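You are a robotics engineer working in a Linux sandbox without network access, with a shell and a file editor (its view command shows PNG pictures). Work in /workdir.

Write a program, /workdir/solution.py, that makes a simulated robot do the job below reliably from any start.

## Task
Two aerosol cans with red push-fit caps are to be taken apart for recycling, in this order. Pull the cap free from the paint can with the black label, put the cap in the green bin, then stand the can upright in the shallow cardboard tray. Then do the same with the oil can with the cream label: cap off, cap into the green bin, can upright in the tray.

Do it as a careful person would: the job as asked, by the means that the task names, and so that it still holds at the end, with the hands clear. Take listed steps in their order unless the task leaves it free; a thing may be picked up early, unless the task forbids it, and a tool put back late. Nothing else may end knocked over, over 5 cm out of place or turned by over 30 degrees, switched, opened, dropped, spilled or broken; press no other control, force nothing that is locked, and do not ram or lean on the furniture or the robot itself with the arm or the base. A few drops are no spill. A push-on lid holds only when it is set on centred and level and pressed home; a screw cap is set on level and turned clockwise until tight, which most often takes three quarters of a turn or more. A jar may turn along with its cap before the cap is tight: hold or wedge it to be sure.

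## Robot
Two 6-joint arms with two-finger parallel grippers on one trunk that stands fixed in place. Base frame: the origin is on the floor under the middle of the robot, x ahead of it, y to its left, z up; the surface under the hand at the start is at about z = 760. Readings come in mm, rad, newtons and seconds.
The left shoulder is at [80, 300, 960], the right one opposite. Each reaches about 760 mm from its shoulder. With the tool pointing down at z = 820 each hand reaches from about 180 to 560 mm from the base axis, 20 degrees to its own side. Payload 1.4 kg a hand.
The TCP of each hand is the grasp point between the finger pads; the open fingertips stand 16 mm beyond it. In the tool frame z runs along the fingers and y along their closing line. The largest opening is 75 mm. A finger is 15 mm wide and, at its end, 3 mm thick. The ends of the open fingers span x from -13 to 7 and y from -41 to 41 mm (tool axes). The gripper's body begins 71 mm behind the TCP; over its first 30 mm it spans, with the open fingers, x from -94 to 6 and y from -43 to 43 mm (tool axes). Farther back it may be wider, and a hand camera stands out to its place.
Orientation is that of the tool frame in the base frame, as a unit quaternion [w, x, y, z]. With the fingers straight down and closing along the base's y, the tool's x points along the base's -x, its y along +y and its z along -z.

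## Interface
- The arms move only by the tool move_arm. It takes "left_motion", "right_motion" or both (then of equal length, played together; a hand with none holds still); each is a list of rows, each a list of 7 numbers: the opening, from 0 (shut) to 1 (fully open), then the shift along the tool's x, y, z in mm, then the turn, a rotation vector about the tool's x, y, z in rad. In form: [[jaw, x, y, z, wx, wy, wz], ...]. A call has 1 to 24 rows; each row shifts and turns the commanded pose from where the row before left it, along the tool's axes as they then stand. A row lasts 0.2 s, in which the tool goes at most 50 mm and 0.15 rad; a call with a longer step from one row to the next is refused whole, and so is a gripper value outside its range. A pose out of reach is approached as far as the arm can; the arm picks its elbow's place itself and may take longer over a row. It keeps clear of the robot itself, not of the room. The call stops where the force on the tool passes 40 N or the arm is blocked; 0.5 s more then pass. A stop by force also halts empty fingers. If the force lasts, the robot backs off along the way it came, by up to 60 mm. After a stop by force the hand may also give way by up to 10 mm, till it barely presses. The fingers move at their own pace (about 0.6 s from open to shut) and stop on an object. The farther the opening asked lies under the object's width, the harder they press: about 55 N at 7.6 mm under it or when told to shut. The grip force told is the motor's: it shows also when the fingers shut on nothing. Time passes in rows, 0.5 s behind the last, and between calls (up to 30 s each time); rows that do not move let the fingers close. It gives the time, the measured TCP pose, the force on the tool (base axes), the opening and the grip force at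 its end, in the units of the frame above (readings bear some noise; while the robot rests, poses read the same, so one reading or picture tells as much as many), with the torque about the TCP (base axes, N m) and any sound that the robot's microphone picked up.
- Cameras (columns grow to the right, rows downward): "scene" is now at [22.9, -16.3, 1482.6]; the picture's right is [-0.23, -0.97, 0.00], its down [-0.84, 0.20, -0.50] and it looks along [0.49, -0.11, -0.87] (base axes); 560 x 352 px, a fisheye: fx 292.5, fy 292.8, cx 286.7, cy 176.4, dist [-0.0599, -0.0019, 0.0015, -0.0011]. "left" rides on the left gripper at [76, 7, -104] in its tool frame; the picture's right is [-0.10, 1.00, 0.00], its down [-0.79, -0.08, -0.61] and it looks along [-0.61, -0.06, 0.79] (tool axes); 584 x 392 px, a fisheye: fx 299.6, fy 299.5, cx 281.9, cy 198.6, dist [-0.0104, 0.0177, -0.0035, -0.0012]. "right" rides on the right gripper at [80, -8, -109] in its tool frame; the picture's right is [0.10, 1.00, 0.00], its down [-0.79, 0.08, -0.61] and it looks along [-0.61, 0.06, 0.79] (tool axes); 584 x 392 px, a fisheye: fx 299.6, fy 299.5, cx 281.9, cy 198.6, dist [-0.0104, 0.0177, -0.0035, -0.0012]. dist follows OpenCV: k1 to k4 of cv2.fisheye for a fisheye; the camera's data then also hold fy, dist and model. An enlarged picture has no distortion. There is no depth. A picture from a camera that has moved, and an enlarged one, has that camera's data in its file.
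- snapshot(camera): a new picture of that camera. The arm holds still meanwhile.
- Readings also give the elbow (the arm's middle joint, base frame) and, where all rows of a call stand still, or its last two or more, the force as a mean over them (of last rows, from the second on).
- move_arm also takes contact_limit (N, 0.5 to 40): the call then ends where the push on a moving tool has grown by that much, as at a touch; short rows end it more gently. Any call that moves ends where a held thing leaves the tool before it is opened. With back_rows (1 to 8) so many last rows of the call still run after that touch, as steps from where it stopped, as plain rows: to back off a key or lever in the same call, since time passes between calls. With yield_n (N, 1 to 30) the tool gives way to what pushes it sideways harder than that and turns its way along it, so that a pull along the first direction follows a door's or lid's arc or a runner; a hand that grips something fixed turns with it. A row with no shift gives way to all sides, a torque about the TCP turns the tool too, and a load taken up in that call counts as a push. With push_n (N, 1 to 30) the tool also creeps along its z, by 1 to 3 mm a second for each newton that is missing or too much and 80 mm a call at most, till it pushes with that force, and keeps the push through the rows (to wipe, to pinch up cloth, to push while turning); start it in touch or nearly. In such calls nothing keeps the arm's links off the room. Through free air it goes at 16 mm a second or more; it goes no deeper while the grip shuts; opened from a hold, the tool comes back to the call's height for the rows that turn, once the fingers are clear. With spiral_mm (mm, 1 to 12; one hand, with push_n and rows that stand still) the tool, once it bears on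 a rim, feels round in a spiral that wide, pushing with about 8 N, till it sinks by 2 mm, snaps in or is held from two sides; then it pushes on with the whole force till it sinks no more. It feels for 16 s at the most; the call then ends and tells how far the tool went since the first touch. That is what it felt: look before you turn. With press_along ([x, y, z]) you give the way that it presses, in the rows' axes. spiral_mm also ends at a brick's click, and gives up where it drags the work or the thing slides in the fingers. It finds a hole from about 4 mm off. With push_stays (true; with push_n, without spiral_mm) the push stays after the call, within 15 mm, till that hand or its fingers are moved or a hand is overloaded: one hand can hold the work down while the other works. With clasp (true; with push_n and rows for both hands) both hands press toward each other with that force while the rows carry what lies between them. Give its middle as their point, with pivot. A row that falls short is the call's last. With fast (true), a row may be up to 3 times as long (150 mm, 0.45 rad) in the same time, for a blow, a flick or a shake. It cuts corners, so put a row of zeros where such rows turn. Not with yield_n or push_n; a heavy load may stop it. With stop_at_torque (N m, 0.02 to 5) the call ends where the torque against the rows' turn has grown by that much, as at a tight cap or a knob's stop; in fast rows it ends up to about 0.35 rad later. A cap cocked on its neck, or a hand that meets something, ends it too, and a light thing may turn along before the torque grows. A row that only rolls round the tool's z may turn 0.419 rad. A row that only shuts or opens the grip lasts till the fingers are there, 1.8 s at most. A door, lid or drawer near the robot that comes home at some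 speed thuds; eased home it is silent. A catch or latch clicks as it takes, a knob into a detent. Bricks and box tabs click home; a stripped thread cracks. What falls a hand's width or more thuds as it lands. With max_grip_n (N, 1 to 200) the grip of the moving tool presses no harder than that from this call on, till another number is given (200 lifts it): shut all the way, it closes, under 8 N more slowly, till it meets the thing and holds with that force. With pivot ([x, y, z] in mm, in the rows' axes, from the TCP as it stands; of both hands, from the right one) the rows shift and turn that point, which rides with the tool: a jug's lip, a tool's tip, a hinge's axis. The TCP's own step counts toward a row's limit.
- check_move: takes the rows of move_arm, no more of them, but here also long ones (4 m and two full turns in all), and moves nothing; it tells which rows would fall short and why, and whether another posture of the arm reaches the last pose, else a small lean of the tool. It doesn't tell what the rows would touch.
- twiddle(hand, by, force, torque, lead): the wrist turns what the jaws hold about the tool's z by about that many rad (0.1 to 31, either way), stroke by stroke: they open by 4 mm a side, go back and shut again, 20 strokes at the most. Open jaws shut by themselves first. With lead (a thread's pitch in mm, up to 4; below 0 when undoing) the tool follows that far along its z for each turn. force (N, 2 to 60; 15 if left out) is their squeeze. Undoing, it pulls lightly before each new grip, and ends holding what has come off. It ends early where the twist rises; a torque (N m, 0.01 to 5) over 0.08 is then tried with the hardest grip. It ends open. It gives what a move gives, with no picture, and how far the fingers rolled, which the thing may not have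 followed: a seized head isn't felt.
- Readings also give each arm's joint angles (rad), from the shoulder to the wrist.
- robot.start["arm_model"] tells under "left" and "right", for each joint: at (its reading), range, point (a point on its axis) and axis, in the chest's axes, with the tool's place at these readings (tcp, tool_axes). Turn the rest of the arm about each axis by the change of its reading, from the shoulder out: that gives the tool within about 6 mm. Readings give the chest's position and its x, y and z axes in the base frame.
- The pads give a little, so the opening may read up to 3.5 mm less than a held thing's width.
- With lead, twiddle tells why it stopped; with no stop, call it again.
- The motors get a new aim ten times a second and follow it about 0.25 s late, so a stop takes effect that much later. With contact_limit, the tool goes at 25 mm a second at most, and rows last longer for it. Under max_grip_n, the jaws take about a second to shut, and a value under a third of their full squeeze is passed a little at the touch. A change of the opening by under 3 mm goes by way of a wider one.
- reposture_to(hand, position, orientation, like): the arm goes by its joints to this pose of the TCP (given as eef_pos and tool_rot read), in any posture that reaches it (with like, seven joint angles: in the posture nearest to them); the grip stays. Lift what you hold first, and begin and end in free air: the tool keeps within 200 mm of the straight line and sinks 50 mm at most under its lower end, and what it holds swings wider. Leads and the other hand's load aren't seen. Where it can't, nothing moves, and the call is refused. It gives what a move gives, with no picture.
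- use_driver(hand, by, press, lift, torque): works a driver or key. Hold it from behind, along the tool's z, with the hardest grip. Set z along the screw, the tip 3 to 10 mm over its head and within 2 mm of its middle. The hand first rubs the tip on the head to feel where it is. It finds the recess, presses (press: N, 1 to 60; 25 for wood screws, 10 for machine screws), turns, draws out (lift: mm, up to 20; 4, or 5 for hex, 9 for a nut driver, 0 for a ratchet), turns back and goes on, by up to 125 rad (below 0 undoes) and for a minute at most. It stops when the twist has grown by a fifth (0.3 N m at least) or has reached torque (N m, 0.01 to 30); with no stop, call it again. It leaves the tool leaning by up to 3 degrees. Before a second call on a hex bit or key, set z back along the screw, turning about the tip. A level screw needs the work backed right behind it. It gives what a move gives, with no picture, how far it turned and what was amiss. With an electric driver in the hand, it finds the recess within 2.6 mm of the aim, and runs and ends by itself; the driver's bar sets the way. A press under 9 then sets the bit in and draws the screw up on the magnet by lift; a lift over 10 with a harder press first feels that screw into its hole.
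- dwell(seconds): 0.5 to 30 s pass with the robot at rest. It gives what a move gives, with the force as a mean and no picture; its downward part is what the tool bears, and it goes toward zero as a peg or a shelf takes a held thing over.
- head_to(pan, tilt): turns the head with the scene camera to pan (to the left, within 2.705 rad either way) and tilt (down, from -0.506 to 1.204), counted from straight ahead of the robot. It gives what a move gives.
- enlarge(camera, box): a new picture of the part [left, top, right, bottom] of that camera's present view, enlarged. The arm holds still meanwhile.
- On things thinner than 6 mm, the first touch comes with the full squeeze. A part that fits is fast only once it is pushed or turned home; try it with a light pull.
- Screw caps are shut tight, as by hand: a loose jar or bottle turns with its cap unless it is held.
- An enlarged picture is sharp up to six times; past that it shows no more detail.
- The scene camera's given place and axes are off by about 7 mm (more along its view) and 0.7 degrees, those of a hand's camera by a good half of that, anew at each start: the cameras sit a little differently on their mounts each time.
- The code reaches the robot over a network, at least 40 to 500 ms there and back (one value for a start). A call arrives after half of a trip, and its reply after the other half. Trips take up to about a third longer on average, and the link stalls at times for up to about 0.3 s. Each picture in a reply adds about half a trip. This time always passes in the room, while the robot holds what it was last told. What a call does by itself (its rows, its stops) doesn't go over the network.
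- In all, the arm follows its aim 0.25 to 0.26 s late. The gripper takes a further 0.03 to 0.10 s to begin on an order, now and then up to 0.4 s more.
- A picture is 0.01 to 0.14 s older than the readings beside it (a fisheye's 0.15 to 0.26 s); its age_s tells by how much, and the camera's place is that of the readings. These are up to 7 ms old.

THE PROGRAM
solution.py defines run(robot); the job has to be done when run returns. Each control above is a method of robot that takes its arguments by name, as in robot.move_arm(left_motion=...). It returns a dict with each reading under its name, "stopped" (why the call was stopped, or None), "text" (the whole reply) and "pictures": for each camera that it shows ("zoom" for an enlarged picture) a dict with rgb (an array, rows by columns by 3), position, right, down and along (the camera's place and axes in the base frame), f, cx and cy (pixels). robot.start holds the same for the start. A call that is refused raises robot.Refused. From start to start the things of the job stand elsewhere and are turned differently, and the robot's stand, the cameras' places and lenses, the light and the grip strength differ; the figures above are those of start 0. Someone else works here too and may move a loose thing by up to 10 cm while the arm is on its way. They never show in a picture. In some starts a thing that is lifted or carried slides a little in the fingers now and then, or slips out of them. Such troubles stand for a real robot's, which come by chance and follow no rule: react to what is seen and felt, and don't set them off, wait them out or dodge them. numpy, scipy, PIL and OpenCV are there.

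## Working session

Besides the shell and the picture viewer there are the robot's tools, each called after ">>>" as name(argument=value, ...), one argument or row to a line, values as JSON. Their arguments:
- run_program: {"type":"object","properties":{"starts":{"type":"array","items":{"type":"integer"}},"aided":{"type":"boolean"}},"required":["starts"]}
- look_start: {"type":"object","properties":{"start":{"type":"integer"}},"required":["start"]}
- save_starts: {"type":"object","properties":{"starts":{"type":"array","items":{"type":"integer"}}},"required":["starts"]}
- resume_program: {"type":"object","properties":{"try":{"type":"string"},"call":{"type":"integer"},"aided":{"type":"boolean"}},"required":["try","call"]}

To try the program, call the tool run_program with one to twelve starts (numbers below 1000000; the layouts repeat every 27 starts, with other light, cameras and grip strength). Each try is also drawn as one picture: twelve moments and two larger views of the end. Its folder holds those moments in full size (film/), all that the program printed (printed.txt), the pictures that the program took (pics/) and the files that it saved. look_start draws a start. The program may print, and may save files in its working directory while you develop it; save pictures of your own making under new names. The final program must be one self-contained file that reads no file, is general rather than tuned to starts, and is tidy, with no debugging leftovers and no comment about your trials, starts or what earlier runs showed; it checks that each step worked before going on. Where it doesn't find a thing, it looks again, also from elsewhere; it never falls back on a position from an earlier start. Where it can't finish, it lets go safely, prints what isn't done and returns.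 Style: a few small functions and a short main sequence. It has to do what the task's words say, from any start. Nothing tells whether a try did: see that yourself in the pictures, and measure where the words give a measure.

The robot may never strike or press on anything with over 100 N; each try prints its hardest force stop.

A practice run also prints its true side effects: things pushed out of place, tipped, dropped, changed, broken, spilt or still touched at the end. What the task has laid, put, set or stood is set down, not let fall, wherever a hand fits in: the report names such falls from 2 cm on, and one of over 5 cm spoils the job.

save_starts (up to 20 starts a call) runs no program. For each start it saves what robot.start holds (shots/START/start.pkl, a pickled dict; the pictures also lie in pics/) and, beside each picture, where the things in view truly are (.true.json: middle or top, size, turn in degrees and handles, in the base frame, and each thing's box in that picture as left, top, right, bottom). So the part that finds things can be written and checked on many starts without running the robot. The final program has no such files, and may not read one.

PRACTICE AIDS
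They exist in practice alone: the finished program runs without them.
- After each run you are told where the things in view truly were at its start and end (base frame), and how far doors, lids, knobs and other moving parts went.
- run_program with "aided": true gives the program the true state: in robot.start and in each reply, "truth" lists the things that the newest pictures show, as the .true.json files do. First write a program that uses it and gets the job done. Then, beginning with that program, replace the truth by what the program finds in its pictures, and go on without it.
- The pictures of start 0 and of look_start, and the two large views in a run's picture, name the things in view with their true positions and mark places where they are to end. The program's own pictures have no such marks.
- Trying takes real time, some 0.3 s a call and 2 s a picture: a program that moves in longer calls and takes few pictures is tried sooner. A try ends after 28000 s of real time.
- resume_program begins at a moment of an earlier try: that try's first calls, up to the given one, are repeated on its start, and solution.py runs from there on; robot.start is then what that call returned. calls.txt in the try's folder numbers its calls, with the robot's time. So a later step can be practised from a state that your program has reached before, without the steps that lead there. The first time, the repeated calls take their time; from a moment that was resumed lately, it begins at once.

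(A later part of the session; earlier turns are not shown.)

```bash
cd /workdir/dev && cat p3*.py p4*.py
```

```text
# ---------------------------------------------------------------- the things

DOME = [(32.5, 1), (29, 8), (24, 14), (17, 19), (7.5, 19), (7.5, 32)]  # radius, height over the rim


def standing(x, y, yaw=0.0):
    return shift(x, y, TABLE) @ turn("z", yaw)


@dataclass
class Solid:
    """A block with rounded corners on the foot of its pose."""
    pose: np.ndarray
    half: tuple
    radius: float
    height: float

    def gap(self, points):
        x, y, z = np.tensordot(self.pose[:3, :3], points - self.pose[:3, 3], (0, -1)).astype(np.float32)
        side = outside(abs(x) - self.half[0], abs(y) - self.half[1]) - self.radius
        return outside(side, abs(z - self.height / 2) - self.height / 2)


def outside(first, second):
    """The signed distance from a corner, given those from its two faces."""
    return np.sqrt(np.maximum(first, 0) ** 2 + np.maximum(second, 0) ** 2) + np.minimum(np.maximum(first, second), 0)


@dataclass
class Balls:
    centres: np.ndarray
    radii: np.ndarray

    def gap(self, points):
        squares = ((points * points).sum(-1)[..., None] + (self.centres ** 2).sum(-1)[..., None, :]
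                   - 2 * points @ np.swapaxes(self.centres, -1, -2))
        return (np.sqrt(abs(squares)) - self.radii).min(-1)


@dataclass(eq=False)
class Box:
    """The bin or the tray. Front is the height of one end wall."""
    name: str
    size: tuple
    front: float
    floor: float
    green: bool
    pose: np.ndarray = None

    def solids(self, hollow):
        x, y, height = self.size[0] / 2, self.size[1] / 2, self.size[2]
        if not hollow:
            return [Solid(self.pose, (x, y), 0, height)]
        return [wall for side in (1, -1) for wall in (Solid(self.pose @ shift(x=side * (x - 3)), (3, y), 0, height),
                                                      Solid(self.pose @ shift(y=side * (y - 3)), (x, 3), 0, height))]

    def depth(self, points):
        """How far inside its walls points lie."""
        local = (points - self.pose[:3, 3]) @ self.pose[:3, :3]
        return (np.array(self.size[:2]) / 2 - 6 - abs(local[..., :2])).min(-1)

    def outline(self, eye, poses):
        return box_outline(eye, poses, self.size, self.front, self.green)


@dataclass(eq=False)
class Thing:
    """A can ("capped" or "bare") or a loose "cap". Rim is the height of its straight wall, and
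    banded says that it is red just under the rim."""
    name: str
    kind: str
    rim: float
    height: float
    banded: bool
    pose: np.ndarray = None
    done: bool = False

    def solid(self):
        return Solid(self.pose, (0, 0), RADIUS, self.height)

    def middle(self):
        return self.pose[:3, 3] + self.pose[:3, 2] * self.height / 2

    def upright(self):
        return self.pose[2, 2] > 0.9

    def lose_cap(self, cap):
        cap.pose = self.pose @ shift(z=self.height - cap.height)
        self.kind, self.height = "bare", self.rim + 32

    def lying(self, x, y, yaw):
        """Its pose when it lies on the table, its top toward the yaw and its x down."""
        return standing(x, y, yaw) @ shift(-self.rim / 2, 0, RADIUS + 2) @ turn("y", np.pi / 2)

    def hull(self):
        """Points on its surface, in its own frame."""
        angle, level = grid(np.arange(8) * np.pi / 4, np.linspace(0, self.height, 2 + int(self.height / 60)))
        return vec(RADIUS * np.cos(angle), RADIUS * np.sin(angle), level)

    def outline(self, eye, poses):
        rim, top = self.rim, self.height
        if self.kind == "cap":
            return round_outline(eye, poses, [(33, 0, 32, top - 3, 10, 1)],
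                                 [(33, 0, "foot", 12, 1), (31, top - 1, "top", 14, 1)])
        low, high = 1 - self.banded, 1 * self.banded
        sides = [(33, 4, 33, 17, 5, low, high), (33, 17, 33, rim - 14, 12), (33, rim - 14, 33, rim, 4, high)]
        rings = [(32, 0, "foot", 12), (33, 4, "band", 10, low, high), (33, 17, "band", 8, -low, -high)]
        if self.kind == "capped":
            sides += [(33, rim, 32, top - 3, 8, 1)]
            rings += [(33, rim, "band", 10, low), (31, top - 1, "top", 12, 1)]
        else:
            sides += [(r0, rim + h0, r1, rim + h1, 3) for (r0, h0), (r1, h1) in zip(DOME, DOME[1:]) if h1 > h0]
            rings += [(33, rim, "band", 12, -high), (16, rim + 20, "cup", 8), (7.5, top, "top", 4)]
        return round_outline(eye, poses, sides, rings)


# ---------------------------------------------------------------- the arms
# A posture is (yaw, reach, height, pitch, swing, roll): where the last joint lies round the
# arm's first axis, and how the hand is turned there.

SIDE = {"left": 1, "right": -1}
MOUNT = {hand: shift(60, 300 * side, 960) for hand, side in SIDE.items()}
TRUNK = [Solid(shift(40, 0, 860), (120, 420), 0, 35), Solid(shift(-45, 0, 890), (0, 0), 50, 700),
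         *[Solid(mount @ shift(z=-70), (0, 0), 50, 110) for mount in MOUNT.values()]]
SHOULDER, UPPER_ARM, FOREARM, CRANK, WRIST = 20.0, 264.0, 252.3, 0.24, 73.8
HAND = shift(44, 0, 166.6)
STIFFNESS = (10e3, 80e3, 80e3)
JOINTS_LOW = np.array([-2.5, -1.48, 0.30, -1.50, -1.48, -2.0])
JOINTS_HIGH = np.array([2.5, 2.0, 2.98, 1.50, 1.48, 2.0])
FINGER = np.array([  # balls: x, z, the finger's thickness there, radius
    [0, 9, 4, 7], [-1, -8, 7, 8], [-15, -8, 7, 8], [-2, -25, 13, 9], [-17, -25, 13, 9], [-32, -25, 12, 9],
    [-6, -42, 22, 13], [-28, -42, 22, 13], [-50, -42, 22, 13],
    *[[x, -57, 28, 14] for x in (-7, -27, -47, -66, -85)]], float)
PALM = np.array([  # balls: x, y, z, radius
    *[[x, y, -76, 12] for x in (-85, -58, -32, -6) for y in (-33, 0, 33)],
    [-44, 0, -105, 32], [-44, 0, -135, 32], [-44, 0, -166, 36],
    [10, 0, -118, 11], [35, 0, -118, 11], [60, 0, -118, 12], [87, 0, -116, 22]], float)


def posture_of(hand, tool):
    last = inverse(MOUNT[hand]) @ tool @ inverse(HAND)
    x, y, height = np.moveaxis(last[..., :3, 3], -1, 0)
    yaw = np.arctan2(y, x)
    axes = turn("z", -yaw) @ last
    pitch = np.arctan2(axes[..., 0, 2], axes[..., 2, 2]) % (2 * np.pi)
    swing = np.arcsin(np.clip(axes[..., 1, 2], -1, 1))
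    roll = np.arctan2(axes[..., 1, 0], axes[..., 1, 1])
    return np.stack([yaw, np.hypot(x, y), height, pitch, swing, roll], -1)


def tool_at(hand, posture):
    yaw, reach, height, pitch, swing, roll = np.moveaxis(posture, -1, 0)
    return (MOUNT[hand] @ turn("z", yaw) @ shift(reach, 0, height) @ turn("y", pitch)
            @ turn("x", -swing) @ turn("z", roll) @ HAND)


def joints_at(posture):
    """The joint angles, and the distance from the shoulder to the wrist."""
    yaw, reach, height, pitch, swing, roll = np.moveaxis(posture, -1, 0)
    out, up = reach - SHOULDER - WRIST * np.sin(pitch), height - WRIST * np.cos(pitch)
    cosine = (out ** 2 + up ** 2 - UPPER_ARM ** 2 - FOREARM ** 2) / (2 * UPPER_ARM * FOREARM)
    bend = np.arccos(np.clip(cosine, -1, 1))
    lift = np.arctan2(out, up) - np.arctan2(FOREARM * np.sin(bend), UPPER_ARM + FOREARM * np.cos(bend))
    return np.stack([yaw, lift, bend + CRANK, pitch - lift - bend - CRANK, swing, roll], -1), np.hypot(out, up)


def slack(posture):
    """How far the arm is from its limits: 1 is ample, and below zero it can't go."""
    joints, stretch = joints_at(posture)
    angles = np.minimum(joints - JOINTS_LOW, JOINTS_HIGH - joints).min(-1)
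    return np.minimum(angles / 0.2, (UPPER_ARM + FOREARM - 5 - stretch) / 40)


def pivots(hand, posture):
    """The frames of the wrist, the elbow and the shoulder, whose joints turn about y."""
    yaw, reach, height, pitch = np.moveaxis(posture, -1, 0)[:4]
    plane = MOUNT[hand] @ turn("z", yaw)
    shoulder = plane @ shift(SHOULDER) @ turn("y", joints_at(posture)[0][..., 1])
    return plane @ shift(reach, 0, height) @ turn("y", pitch) @ shift(z=-WRIST), shoulder @ shift(z=UPPER_ARM), shoulder


def braced(hand, tools, weight):
    """The poses to command so that the soft joints hold the tool at these under a weight."""
    for joint, stiffness in zip(pivots(hand, posture_of(hand, tools)), STIFFNESS):
        lever = np.cross(joint[..., :3, 1], tools[..., :3, 3] - joint[..., :3, 3])[..., 2]
        tools = joint @ turn("y", weight * lever / stiffness) @ inverse(joint) @ tools
    return tools


def arm_balls(hand, posture, opening=75):
    """Balls that cover the hand, the wrist and the forearm."""
    x, z, thickness, radius = FINGER.T
    y = opening / 2 + thickness - radius
    local = np.vstack([vec(x, y, z), vec(x, -y, z), PALM[:, :3]])
    wrist, elbow, _ = pivots(hand, posture)
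    forearm = wrist[..., None, :3, 3] + np.linspace(0, 1, 5)[:, None] * (elbow - wrist)[..., None, :3, 3]
    motor = carry(wrist, vec([-55], 0, WRIST - 5))
    return Balls(np.concatenate([carry(tool_at(hand, posture), local), motor, forearm], -2),
                 np.concatenate([radius, radius, PALM[:, 3], [42, 42], [45] * 4]))


def clearance(hand, posture, solids, load=None):
    """The least gap between the arm, with the points of its load, and the table or a solid."""
    balls = arm_balls(hand, posture, 75 if load is None else 65)
    points, radii = balls.centres, balls.radii
    fingers = 10 * (radii < 10)
    gap = (points[..., 2] - TABLE - radii + fingers).min(-1)
    if load is not None:
        points = np.concatenate([points, carry(tool_at(hand, posture), load)], -2)
        radii = np.concatenate([radii, np.zeros(len(load))])
    for solid in [*TRUNK, *solids]:
        gap = np.minimum(gap, (solid.gap(points) - radii).min(-1))
    return gap


def ease(hand, tools, moves, solids, load=None, tight=10.0, ample=35.0, hopeless=-0.7):
    """How easy tool poses are for an arm, also after each of the moves (up, back) from there.
    1 is easy; at zero or below they are out of reach or too tight."""
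    result = np.ones(tools.shape[:-2])
    postures = [posture_of(hand, shift(z=up) @ tools @ shift(z=-back)) for up, back in [(0, 0), *moves]]
    for posture in postures:
        result = np.minimum(result, np.minimum(slack(posture), 1 - 0.1 * posture[..., 4] ** 2))
    for posture in postures:
        good = result > hopeless
        result[good] = np.minimum(result[good], (clearance(hand, posture[good], solids, load) - tight) / (ample - tight))
    return result


# ---------------------------------------------------------------- planning

HEADINGS = turn("z", np.radians(np.arange(0, 360, 8)))
STAND_OFF = 105.0
FOOT_GRIP = shift(x=4, z=29) @ aim(0, 0)
OVER_BIN, OVER_TRAY, OVER_TABLE = 145.0, 100.0, 50.0


def grip_at(height, pitch, roll=0.0):
    return shift(z=height) @ aim(0, np.radians(pitch)) @ turn("z", roll) @ shift(z=4)


def grips(thing):
    """Ways to grip a thing, the best first: tool poses in its frame, for a heading of zero."""
    if thing.kind == "cap":
        return grip_at(thing.height / 2, np.arange(-180, 180, 15))
    if not thing.upright():
        return np.array([grip_at(thing.rim - 32, 15), *grip_at(thing.rim * 0.6, *grid(np.arange(-45, 46, 9), [0, np.pi]))])
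    if thing.kind == "bare":
        return grip_at(min(thing.rim - 20, 118), [35, 45, 25, 15])
    return grip_at(thing.height - 21, [40, 50, 30, 60, 20])


def reach(arm, poses, ways, solids, rise=OVER_TABLE):
    """Tool poses for each pose of a thing, way to grip it and heading, and the ease of each."""
    tools = poses[..., None, None, :, :] @ HEADINGS @ ways[:, None]
    moves = [(0, STAND_OFF / 2), (0, STAND_OFF), (rise / 2, 0), (rise, 0)]
    return tools, ease(arm.hand, tools, moves, solids, hopeless=0) * (1 - 0.1 * np.arange(len(ways)) / len(ways))[:, None]


def plan_stand(arm, points, ways, solids, rise):
    """For each point and way to grip, the best tool pose that stands a thing there, and its ease."""
    room = (np.min([solid.gap(points) for solid in solids], 0) - RADIUS - 8) / 50
    tools, eases = reach(arm, shift(*points.T), ways, solids, rise)
    tools = np.take_along_axis(tools, eases.argmax(2)[..., None, None, None], 2)[:, :, 0]
    return tools, np.minimum(eases.max(2), room[:, None])


def plan_tray(cell, arm, can, ways):
    """For each way to grip a can, the best tool pose that stands it in the tray, and its ease."""
    x, y = grid(*[np.linspace(-140, 140, 15)] * 2)
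    points = carry(cell.tray.pose, vec(x, y, cell.tray.floor))
    points = points[norm(points - MOUNT[arm.hand][:3, 3]) < 820]
    if not len(points):
        return ways, np.zeros(len(ways))
    tools, eases = plan_stand(arm, points, ways, cell.solids(can, cell.tray), OVER_TRAY)
    away = norm(points - MOUNT[cell.other(arm).hand][:3, 3])
    best = (np.minimum(eases, 0.8) + (eases > 0.4) * away[:, None] / 1500).argmax(0)
    return tools[best, range(len(ways))], eases[best, range(len(ways))]


def plan_relay(cell, arm, taker):
    """A tool pose that stands the arm's load on the table where the taker can pick it up."""
    thing, solids = arm.load, cell.solids(arm.load)
    x, y = grid(np.arange(200, 760, 25), np.arange(-500, 501, 25))
    points = vec(x, y, TABLE)
    points = points[(cell.table_depth(points) > 70) & (cell.bin.depth(points) < 0) & (cell.tray.depth(points) < 0)]
    points = points[np.min([solid.gap(points) for solid in solids], 0) > RADIUS + 10]
    tools, eases = plan_stand(arm, points, arm.grip[None], solids, OVER_TABLE)
    points, tools, eases = points[eases[:, 0] > 0], tools[eases > 0], eases[eases > 0]
    if not len(points):
        raise Trouble(f"no free place on the table for the {thing.name}")
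    picks = plan_stand(taker, points, grips(replace(thing, pose=np.eye(4))), solids, OVER_TABLE)[1].max(1)
    both = np.minimum(eases, picks)
    stretch = np.max([norm(points - mount[:3, 3]) for mount in MOUNT.values()], 0)
    return tools[np.argmax(np.minimum(both, 0.7) + (both > 0) - (stretch + norm(points - arm.tool[:3, 3]) / 2) / 1000)]


def plan_lay(cell, arm):
    """A tool pose that lays the arm's can down where a hand can grip it in the best way."""
    can, solids, moves = arm.load, cell.solids(arm.load), [(0, STAND_OFF), (OVER_TABLE, 0)]
    poses = can.lying(*grid(np.arange(220, 640, 30), np.arange(-510, 511, 30), np.arange(24) * np.pi / 12))
    lays = ease(arm.hand, poses @ arm.grip, moves, solids, arm.load_points(), hopeless=0)
    poses, lays = poses[lays > 0], lays[lays > 0]
    picks = np.max([ease(hand, poses @ grips(can)[0], moves, solids, hopeless=0) for hand in SIDE], 0)
    both = np.minimum(np.minimum(lays, picks), (cell.table_depth(carry(poses, can.hull())).min(-1) - 30) / 80)
    if not np.any(both > 0):
        raise Trouble(f"no free place on the table for the {can.name}")
    return poses[np.argmax(np.minimum(both, 0.7) + (both > 0) - norm(poses[:, :3, 3] - can.pose[:3, 3]) / 2000)] @ arm.grip


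def plan_bin(cell, arm, cap, grip):
    """A tool pose that puts a cap so gripped on the bin's floor, and its ease. The first cap
    goes toward one end, to leave room for the second."""
    load, solids = carry(inverse(grip), cap.hull()), cell.solids(cap, cell.bin)
    moves = [(OVER_BIN * share, 0) for share in (0.3, 0.6, 1)]
    first = not any(each.done for _, each in cell.jobs)

    def place(x, y, lean_x, lean_y, heading):
        tools = cell.bin.pose @ shift(x, y) @ turn("x", lean_x) @ turn("y", lean_y) @ aim(heading, np.pi / 2)
        return shift(z=cell.bin.pose[2, 3] + cell.bin.floor - carry(tools, load)[..., 2].min(-1)) @ tools

    def easy(tools):
        return np.minimum(ease(arm.hand, tools, moves, solids, load, 2, 18), cell.bin.depth(carry(tools, load)).min(-1) / 18)

    def merit(trials, _stage):
        value = easy(place(*trials.T))
        return value + (value > 0) * (1 + first * np.minimum(abs(trials[:, 0]), 55) / 120)

    seeds = np.random.default_rng(0).uniform([-65, -30, -0.5, -0.6, 1.3], [65, 30, 0.5, 0.6, 1.85], (6000, 5))
    seeds[::2, 4] *= -1
    tool = place(*search(merit, seeds, [12, 8, 0.12, 0.12, 0.08], rounds=7)[1][:, None])
    return tool[0], easy(tool)[0]


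def peril(cell, points):
    """How bad it would be to lose a thing at these points: high up, off the table or over the bin."""
    return (np.maximum(points[..., 2] - TABLE, 0) / 600 + np.clip((90 - cell.table_depth(points)) / 200, 0, 1)
            + 0.2 * np.clip(cell.bin.depth(points) / 70 + 1, 0, 1))


def plan_meeting(cell, carrier, can, grip, way):
    """Where a hand should hold a can so gripped for the other to grip it in a way: the merit of
    that place, below zero if there is none, and the tool poses of both."""
    taker, solids, load = cell.other(carrier), cell.solids(can), carry(inverse(grip), can.hull())
    parting = (0, STAND_OFF) if grip is FOOT_GRIP else (90, 0)

    def place(x, y, z, heading, skew, lean):
        poses = shift(x, y, z) @ turn("z", heading) @ turn("y", 0.25 * np.tanh(lean))
        return poses @ grip, poses @ turn("z", np.pi + skew) @ way

    def merit(trials, _stage):
        held, taken = place(*trials.T)
        value = np.minimum(ease(carrier.hand, held, [(-35, 0), parting], solids, load, ample=45),
                           ease(taker.hand, taken, [(-35, 0), (0, STAND_OFF), (0, -60)], solids, ample=45))
        good = value > -0.7
        first = arm_balls(carrier.hand, posture_of(carrier.hand, held[good]))
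        second = arm_balls(taker.hand, posture_of(taker.hand, taken[good]))
        value[good] = np.minimum(value[good], (first.gap(second.centres) - second.radii).min(-1) / 22)
        cost = peril(cell, trials[:, :3]) + norm(trials[:, :3] - can.pose[:3, 3]) / 2000 + 0.15 * trials[:, 5] ** 2
        return np.where(value > 0, 3 + np.minimum(value, 0.8) - cost, value)

    seeds = rng.uniform([220, -300, 800, 0.3, -0.9, -1], [650, 300, 1020, 2.3, 0.9, 0.5], (8000, 6))
    seeds[:, 3] *= -SIDE[carrier.hand]
    value, numbers = search(merit, seeds, [40, 40, 20, 0.15, 0.15, 0.3], rounds=7)
    return (value, *place(*numbers))


def plan_aside(cell, arm, busy):
    """A tool pose near by at which an arm keeps its load upright and well clear of busy balls."""
    solids, load = cell.solids(arm.load), arm.load_points()

    def place(x, y, z, heading):
        return shift(x, y, z) @ turn("z", heading) @ arm.grip

    def merit(trials, _stage):
        tools = place(*trials.T)
        value = np.minimum(ease(arm.hand, tools, [], solids, load), ease(arm.hand, tools, [], [busy], load, 30, 70))
        cost = peril(cell, trials[:, :3]) + norm(tools[:, :3, 3] - arm.tool[:3, 3]) / 1000
        return np.where(value > 0, 3 + np.minimum(value, 0.8) - cost, value)

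    seeds = rng.uniform([200, -100, 800, -1.6], [700, 650, 1050, 0.8], (3000, 4))
    return place(*search(merit, seeds * [1, SIDE[arm.hand], 1, SIDE[arm.hand]], [40, 40, 20, 0.15])[1])


def plan_route(cell, arm, goal):
    """Tool poses along a short, clear way to a goal."""
    start, end = posture_of(arm.hand, arm.tool), posture_of(arm.hand, goal)
    solids, load = [*cell.solids(arm.load), *cell.other(arm).solids()], arm.load_points()
    spread = np.tile([0.4, 150, 150, 0.4, 0.3, 0.1], 2)

    def path(bends, count):
        t = np.linspace(0, 1, count)[:, None]
        return start + t * (end - start) + 3 * t * (1 - t) * ((1 - t) * bends[..., None, :6] + t * bends[..., None, 6:])

    def merit(bends, _stage):
        postures = path(bends, 30)
        tools = tool_at(arm.hand, postures)
        gaps = clearance(arm.hand, postures, solids, load)
        cost = (norm(np.diff(tools[..., :3, 3], axis=1)).sum(1) / 1000 + 0.02 * ((bends / spread) ** 2).sum(1)
                + (np.maximum(55 - gaps, 0) ** 2).mean(1) / 500 + np.maximum(25 - gaps, 0).max(1) / 10
                + 5 * np.maximum(0.25 - slack(postures), 0).max(1))
        if arm.load:
            cost += peril(cell, tools[..., :3, 3]).mean(1)
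        return -cost

    for daring in (1, 2, 3):
        seeds = scatter(np.tile([0, -30, 100, 0, 0, 0], 2), spread, 200 * daring) * rng.uniform(0, daring, (200 * daring, 1))
        postures = path(search(merit, seeds, spread / 2, rounds=4 + daring, brood=80 * daring)[1], 60)
        gaps = clearance(arm.hand, postures, solids, load)
        if gaps.min() > min(28 - 7 * daring, gaps[0] - 4, gaps[-1] - 4):
            return tool_at(arm.hand, postures)
    raise Trouble(f"no clear way for the {arm.hand} arm")
```

```bash
cd /workdir/dev && cat p5*.py p6*.py
```

```text
# ---------------------------------------------------------------- the robot

class Arm:
    """One arm: its readings, its commanded pose, and its load with the tool's pose on it."""

    def __init__(self, cell, hand):
        self.cell, self.hand = cell, hand
        self.jaw, self.load, self.grip = 1.0, None, None
        self.lens_shift, self.lens_score = np.zeros(3), 0.0
        self.read(cell.robot.start)
        self.command = self.tool

    def read(self, reply):
        axes = Rotation.from_quat(np.roll(reply[f"{self.hand}_tool_rot"], -1)).as_matrix()
        self.tool = make_pose(np.array(reply[f"{self.hand}_eef_pos"]), axes)
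        self.opening = reply[f"{self.hand}_opening"]
        if self.load:
            self.load.pose = self.tool @ inverse(self.grip)

    def load_points(self):
        return carry(inverse(self.grip), self.load.hull()) if self.load else None

    def solids(self):
        return [arm_balls(self.hand, posture_of(self.hand, self.tool))] + ([self.load.solid()] if self.load else [])

    def holds_foot(self):
        return self.grip is FOOT_GRIP

    def weight(self):
        return CAN_WEIGHT if self.load and self.load.kind != "cap" else 0.0

    def send(self, steps):
        """Runs steps of the commanded pose as the rows of one call."""
        rows = np.c_[np.full(len(steps), self.jaw), steps[:, :3, 3], Rotation.from_matrix(steps[:, :3, :3]).as_rotvec()]
        for step in steps:
            self.command = self.command @ step
        reply = self.cell.call("move_arm", **{f"{self.hand}_motion": rows.tolist()})
        if reply["stopped"] or "out of reach" in reply["text"]:
            self.command = braced(self.hand, self.tool, self.weight() / 2)
        if reply["stopped"]:
            raise Trouble(f"the {self.hand} arm stopped: {reply['stopped']}")

    def steer(self, commands, pace=30.0):
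        """Takes the commanded pose through poses, starting and ending gently; pace is mm a row."""
        poses = np.array([self.command, *commands])
        turns = Rotation.from_matrix(poses[:, :3, :3])
        rows = np.maximum(norm(np.diff(poses[:, :3, 3], axis=0)), 330 * (turns[:-1].inv() * turns[1:]).magnitude()) / pace
        marks = np.r_[0, np.cumsum(rows + 1e-6)]
        calls = int(marks[-1] / 14) + 1
        share = np.r_[np.linspace(0, 1, int(1.5 * marks[-1] / calls) + 3), 1, 1]
        for call in range(calls):
            at = np.minimum((call + share * share * (3 - 2 * share)) / calls, 1) * marks[-1]
            positions = np.stack([np.interp(at, marks, poses[:, i, 3]) for i in range(3)], -1)
            path = make_pose(positions, Slerp(marks, turns)(at).as_matrix())
            self.send(inverse(path[:-1]) @ path[1:])

    def glide(self, tools, pace=30.0):
        """Takes the tool through poses, allowing for the weight of its load."""
        self.steer(braced(self.hand, np.array(tools), self.weight()), pace)

    def travel(self, goal):
        if not self.load and norm((self.command - self.tool)[:3, 3]) > 14:
            self.command = self.tool  # an empty hand is where it is commanded to be
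        self.glide(plan_route(self.cell, self, goal)[1:], 34.0 if self.load else 46.0)

    def nudge(self, goal):
        """Takes the tool straight to a pose, with the command as far off it as it now has to be."""
        self.steer([make_pose(goal[:3, 3] + self.command[:3, 3] - self.tool[:3, 3],
                              self.command[:3, :3] @ self.tool[:3, :3].T @ goal[:3, :3])], 15.0)

    def settle(self, goal, within=(3, 1.2, 3)):
        """Nudges the tool till it is at a pose, within so much along its axes."""
        for _ in range(4):
            self.nudge(goal)
            if np.all(abs(inverse(goal) @ self.tool)[:3, 3] < within):
                return
            if not self.load and norm((self.command - self.tool)[:3, 3]) > 23:
                self.command = self.tool
                raise Trouble(f"the {self.hand} hand is held up by something")

    def take(self, thing, grip):
        """Shuts the fingers on a thing and checks the grip by its width."""
        self.jaw = 0.0
        self.send(shift(z=[0]))
        if self.opening < (42 if thing.kind == "cap" else 62):
            self.let_go()
            raise Trouble(f"the {self.hand} hand missed the {thing.name}")
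        self.load, self.grip = thing, grip
        thing.pose = self.tool @ inverse(grip)

    def let_go(self):
        self.jaw, self.load, self.grip = 1.0, None, None
        self.send(shift(z=[0]))

    def look(self):
        """A picture of the hand's camera, placed by the fingers in it, with the hand left out."""
        picture = self.cell.snapshot(self.hand)
        if self.jaw == 1 and self.lens_score < 0.7:
            score, _, numbers = fit(picture, "dark", finger_outline, lambda x, y, z: self.tool @ shift(-x, -y, -z),
                                    scatter(0, [3.5, 2.5, 4], 600), 1.5)
            if score > max(self.lens_score, 0.4):
                self.lens_shift, self.lens_score = numbers, score
        picture["position"] = picture["position"] + self.tool[:3, :3] @ self.lens_shift
        finger = np.vstack([FINGER_EDGE, [[7, 26, -64], [7, 0, -64]]]) + [0, self.opening / 2, 0]
        for side in (1, -1):
            hide(picture, carry(self.tool, finger * [1, side, 1]))
        hide(picture, carry(self.tool, vec(*grid([7, -60], np.linspace(-62, 62, 7), [-57, -100]))))
        return picture


class Cell:
    """The robot and all that it knows of its surroundings."""

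    def __init__(self, robot):
        self.robot = robot
        self.arms = [Arm(self, hand) for hand in SIDE]
        self.bin = Box("green bin", (235, 150, 125), front=65, floor=4, green=True)
        self.tray = Box("tray", (385, 385, 72), front=72, floor=7, green=False)
        self.jobs = [(Thing("paint can", "capped", 147, 199, True), Thing("paint can's cap", "cap", 46, 51, True)),
                     (Thing("oil can", "capped", 130, 176, False), Thing("oil can's cap", "cap", 41, 46, True))]
        self.table, self.scene_shift, self.setbacks = None, np.zeros(3), 0

    def call(self, control, **arguments):
        """Uses a control that gives readings, and notices a load that is gone."""
        try:
            reply = getattr(self.robot, control)(**arguments)
        except self.robot.Refused as refusal:
            raise Trouble(f"{control} was refused: {refusal}") from refusal
        for arm in self.arms:
            arm.read(reply)
        for arm in self.arms:
            if arm.load and arm.opening < 35:
                thing, arm.load, arm.grip, arm.command = arm.load, None, None, arm.tool
                raise Trouble(f"the {thing.name} slipped out of the {arm.hand} hand")
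        return reply

    def snapshot(self, camera, box=None):
        """A new picture, or an enlarged part of one."""
        reply = self.robot.enlarge(camera=camera, box=box) if box else self.robot.snapshot(camera=camera)
        picture = dict(reply["pictures"]["zoom" if box else camera])
        picture.setdefault("fy", picture["f"])
        picture["position"] = np.array(picture["position"]) + (self.scene_shift if camera == "scene" else 0)
        picture["hidden"] = np.zeros(picture["rgb"].shape[:2], np.float32)
        return picture

    def recentre(self, offset):
        """Moves the scene camera, and all that it has found, to agree with a hand's camera."""
        self.scene_shift[:2] += offset
        for thing in (self.bin, self.tray, *self.loose_things()):
            thing.pose = shift(*offset) @ thing.pose

    def other(self, arm):
        return self.arms[arm is self.arms[0]]

    def carriers(self, thing):
        return [arm for arm in self.arms if arm.load is thing]

    def loose_things(self):
        """The cans, and the caps that are off, unless a hand holds them."""
        things = [can for can, _ in self.jobs] + [cap for can, cap in self.jobs if can.kind == "bare"]
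        return [thing for thing in things if not self.carriers(thing)]

    def at_home(self, thing):
        """Whether a cap is in the bin, or a bare can upright in the tray."""
        if thing.kind == "cap":
            return self.bin.depth(thing.middle()) > 0
        return thing.kind == "bare" and thing.upright() and self.tray.depth(thing.middle()) > 0

    def unfinished(self):
        return [(can, cap) for can, cap in self.jobs if not (can.done and cap.done)]

    def solids(self, *but):
        """What stands on the table, but for some things and the insides of some boxes. While
        any of it is unseen, that is all of the room there."""
        things = [thing for thing in self.loose_things() if thing not in but]
        if any(thing.pose is None for thing in (self.bin, self.tray, *things)):
            return [Solid(shift(z=TABLE), (2000, 2000), 0, 200)]
        return [*self.bin.solids(self.bin in but), *self.tray.solids(self.tray in but), *[thing.solid() for thing in things]]

    def table_depth(self, points):
        """How far inside the table's edge points lie."""
        return -(points[..., :2] @ self.table[:, :2].T + self.table[:, 2]).max(-1)


# ---------------------------------------------------------------- looking

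PARKED = np.array([1.55, 200, 270, 2.3, 0, 0])
SPREAD = np.array([1.85, 400, 250, 2.4, 0, 0])
REACHING = np.array([0.0, 380, 270, 2.1, 0, 0])
VIEWS = [(PARKED, 0.0), (SPREAD, 0.6), (SPREAD, -0.6), (REACHING, 0.7), (REACHING, -0.7)]
SEEN = {"capped": 0.42, "bare": 0.33, "cap": 0.45}
SEEN_IN_HAND = 0.27


def find_box(cell, picture, box, points=()):
    """Finds a box near its last place, or else round any of these points. What was put into it
    goes along."""
    colour, least = ("green", 0.55) if box.green else ("dark", 0.35)
    score = 0
    if box.pose is not None:
        seeds = scatter([*box.pose[:2, 3], np.arctan2(box.pose[1, 0], box.pose[0, 0])], [12, 12, 0.04])
        score, pose, _ = fit(picture, colour, box.outline, standing, seeds, 2.5)
    if score < least and len(points):
        fits = []
        for yaw in np.arange(0, 2 * np.pi if box.green else np.pi / 2, np.pi / 4 if box.green else np.pi / 16):
            count = 500 if box.green else 3000
            seeds = np.c_[points[rng.integers(len(points), size=count), :2], rng.normal(yaw, 0.2 if box.green else 0.06, count)]
            fits.append(fit(picture, colour, box.outline, standing, seeds, 4))
        score, pose, _ = best_fit(fits)
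    if score >= least:
        for thing in cell.loose_things():
            if thing.done and box.depth(thing.middle()) > 0:
                thing.pose = shift(*(pose - box.pose)[:3, 3]) @ thing.pose
        box.pose = pose
    return score >= least


def find_boxes(cell, picture):
    """Finds the table's edge, the bin and the tray; tells whether all were there."""
    brown, green = patches(picture, "brown", 5000), patches(picture, "green", 300)
    if not brown:
        return False
    if cell.table is None:
        cell.table = ConvexHull(on_level(picture, brown[0], TABLE)[:, :2]).equations
    table = vec(*grid(np.arange(0, 1200, 6), np.arange(-900, 900, 6)), TABLE)
    greens = np.vstack([np.zeros((0, 3)), *[on_level(picture, patch, TABLE + 70) for patch in green[:2]]])
    return all([find_box(cell, picture, cell.bin, greens[cell.table_depth(greens) > 0]),
                find_box(cell, picture, cell.tray, table[cell.table_depth(table) > 120])])


def label_fits(picture, thing, pose):
    """Whether the thing is red where it should be: one can is so under its rim, one at its foot."""
    eye = carry(inverse(pose), picture["position"][None])[0]
    angle, level = grid(np.arctan2(eye[1], eye[0]) + np.linspace(-0.8, 0.8, 7), [-4, 0, 4])
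    points = carry(pose @ shift(z=[thing.rim - 12, 10]), vec(RADIUS * np.cos(angle), RADIUS * np.sin(angle), level))
    high, low = sample(tint(picture, "red"), project(picture, points)).mean(1) > 0.4
    return high == thing.banded and not (high and low and thing.kind != "cap")


def refit(picture, thing, pose, height, doubt):
    """Fits a thing near a pose, letting it lean about a point of its axis; returns score and pose."""
    def place(x, y, z, about_x, about_y):
        return pose @ shift(x, y, z) @ tip(vec(0, 0, height), about_x, about_y)

    spread = doubt * np.array([1, 1, 0.75, 0.008, 0.008])
    return best_fit(fit(picture, "red", thing.outline, place, scatter(0, spread, 4000), blur + doubt / 8) for blur in (1, 2.5))[:2]


def past_walls(cell, picture, spot):
    """A picture without the boxes' walls that stand between its camera and a spot on the table."""
    picture = dict(picture, hidden=picture["hidden"].copy())
    for wall in [wall for box in (cell.bin, cell.tray) if box.pose is not None for wall in box.solids(hollow=True)]:
        ends = carry(inverse(wall.pose), np.array([picture["position"], vec(*spot[:2], TABLE)]))
        if ends[:, np.argmin(wall.half)].prod() < 0:
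            hide(picture, carry(wall.pose, vec(*grid(*np.outer(wall.half, [-1, 0, 1]), [0, wall.height]))), rim=1)
    return picture


def confirmed(cell, picture, thing, pose):
    """Whether a thing shows at a pose also in an enlarged picture, and no other thing is there."""
    middle = carry(pose, vec([0], 0, thing.height / 2))
    if any(other is not thing and other.done and norm(other.middle() - middle[0]) < 50 for other in cell.loose_things()):
        return False
    corner = np.clip(project(picture, middle)[0] - 70, 0, np.array(picture["hidden"].shape[::-1]) - 140).astype(int)
    close = past_walls(cell, scene_picture(cell, [*corner.tolist(), *(corner + 140).tolist()]), middle[0])
    score, seen = refit(close, thing, pose, thing.height / 2, 4)
    return score > SEEN[thing.kind] and label_fits(close, thing, seen)


def find_thing(cell, picture, thing, anywhere):
    """Finds a thing as it last stood; with anywhere, also standing or lying at any red patch."""
    searches = []
    if thing.pose is not None:
        searches.append((standing, scatter(thing.pose[:2, 3], [40, 40] if anywhere else [10, 10], 600)))
    for patch in patches(picture, "red") if anywhere else []:
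        red_at = 25 if thing.kind == "cap" else thing.rim if thing.banded or thing.kind == "capped" else 15
        upright, flat = on_level(picture, patch, TABLE + red_at), on_level(picture, patch, TABLE + RADIUS)
        if len(upright) and cell.table_depth(upright.mean(0)) > -40:
            searches.append((standing, scatter(upright.mean(0)[:2], [30, 30], 600)))
        if len(flat) and cell.table_depth(flat.mean(0)) > -40 and thing.pose is not None:
            searches.append((thing.lying, scatter([*flat.mean(0)[:2], 0], [thing.rim / 3, thing.rim / 3, 3], 4000)))
    fits = [fit(past_walls(cell, picture, seeds.mean(0)), "red", thing.outline, place, seeds, 2.5) for place, seeds in searches]
    for score, pose, _ in sorted(fits, key=lambda found: -found[0])[:4]:
        if score > 0.7 * SEEN[thing.kind] and confirmed(cell, picture, thing, pose):
            thing.pose = pose
            thing.done = cell.at_home(thing)
            hide(picture, carry(pose, thing.hull()))
            return True
    return False


def scene_picture(cell, box=None):
    """A picture of the scene camera, with the arms and their loads left out."""
    picture = cell.snapshot("scene", box)
    for arm in cell.arms:
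        posture = posture_of(arm.hand, arm.tool)
        balls, shoulder = arm_balls(arm.hand, posture), pivots(arm.hand, posture)[2]
        centres = np.vstack([balls.centres, carry(shoulder, vec(0, 0, np.linspace(0, UPPER_ARM, 6)))])
        for centre, radius in zip(centres, np.r_[balls.radii + 8, [54] * 6]):
            hide(picture, centre + radius * aim(*grid(np.arange(12) * np.pi / 6, np.linspace(-1.3, 1.3, 6)))[:, :3, 2])
        if arm.load:
            hide(picture, carry(arm.load.pose, arm.load.hull()), rim=6)
    return picture


def look_round(cell, pan=0.0):
    cell.call("head_to", pan=pan, tilt=0.9)
    cell.call("dwell", seconds=0.5)
    return scene_picture(cell)


def park(arm, posture=PARKED):
    goal = tool_at(arm.hand, posture * [SIDE[arm.hand], 1, 1, 1, 1, 1])
    if norm(goal[:3, 3] - arm.tool[:3, 3]) > 30:
        arm.travel(goal)


def survey(cell):
    """Finds the boxes and the loose things, from as many views as it takes. An arm may hide
    what has been seen before and is not needed next."""
    missing, boxes_seen = [thing for thing in cell.loose_things() if not (thing.kind == "cap" and thing.done)], False
    for posture, pan in VIEWS:
        for arm in cell.arms:
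            if not arm.load:
                park(arm, posture)
        picture = look_round(cell, pan)
        boxes_seen = boxes_seen or find_boxes(cell, picture)
        for anywhere in (False, True) if cell.table is not None else ():
            for thing in cell.loose_things():
                if thing not in missing:
                    hide(picture, carry(thing.pose, thing.hull()))
                elif find_thing(cell, picture, thing, anywhere):
                    missing.remove(thing)
        needed = [thing for thing in missing if thing.pose is None or not cell.unfinished() or thing in cell.unfinished()[0]]
        if boxes_seen and not needed:
            return
    for can, cap in cell.jobs:
        if can in needed and can.kind == "capped" and can.pose is not None:
            can.lose_cap(cap)  # it may have come off in a fall
    raise Trouble("can't find the " + " or the ".join([thing.name for thing in needed] or ["bin or the tray"]))


def sight(arm, thing, pose, grip, doubt):
    """The pose of a thing that should be near a pose, as the hand's camera sees it."""
    score, seen = refit(arm.look(), thing, pose, grip[2, 3], doubt)
    if score < (SEEN_IN_HAND if arm.cell.carriers(thing) else SEEN[thing.kind]):
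        raise Trouble(f"the {thing.name} is not where it was")
    return seen


def sight_bin(cell, arm):
    """Places the bin as a hand over it sees it; returns the move from where it seemed to be."""
    def place(end, x, y, z, yaw, about_x, about_y):
        return tip(arm.tool[:3, 3], about_x, about_y) @ shift(x, y, z) @ cell.bin.pose @ turn("z", end + yaw)

    picture, seeds = arm.look(), scatter(0, [12, 12, 6, 0.04, 0.03, 0.03], 4000)
    hide(picture, carry(arm.load.pose, arm.load.hull()), rim=6)
    score, _, numbers = best_fit(fit(picture, "green", cell.bin.outline, partial(place, end), seeds, 6) for end in (0, np.pi))
    if score < 0.45 or norm(numbers[:2]) > 38 + 4 * cell.setbacks:
        raise Trouble("the bin is not where it was")
    seen = shift(*numbers[:3]) @ cell.bin.pose @ turn("z", numbers[3])
    moved = seen @ inverse(cell.bin.pose)
    cell.recentre(numbers[:2])
    cell.bin.pose = shift(z=-numbers[2]) @ seen
    return moved


def sight_cap(cell, arm, cap):
    """Finds a cap in the bin as the red there that no other cap accounts for."""
    picture = arm.look()
    points = on_level(picture, (tint(picture, "red") > 0.5) & (picture["hidden"] == 0), TABLE + 35)
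    points = points[cell.bin.depth(points) > 0]
    for _, each in cell.jobs:
        points = points[norm(points - each.middle()) > 45] if each.done else points
    if len(points) < 300:
        raise Trouble(f"the {cap.name} does not show in the bin")
    return standing(*np.median(points, 0)[:2])
```

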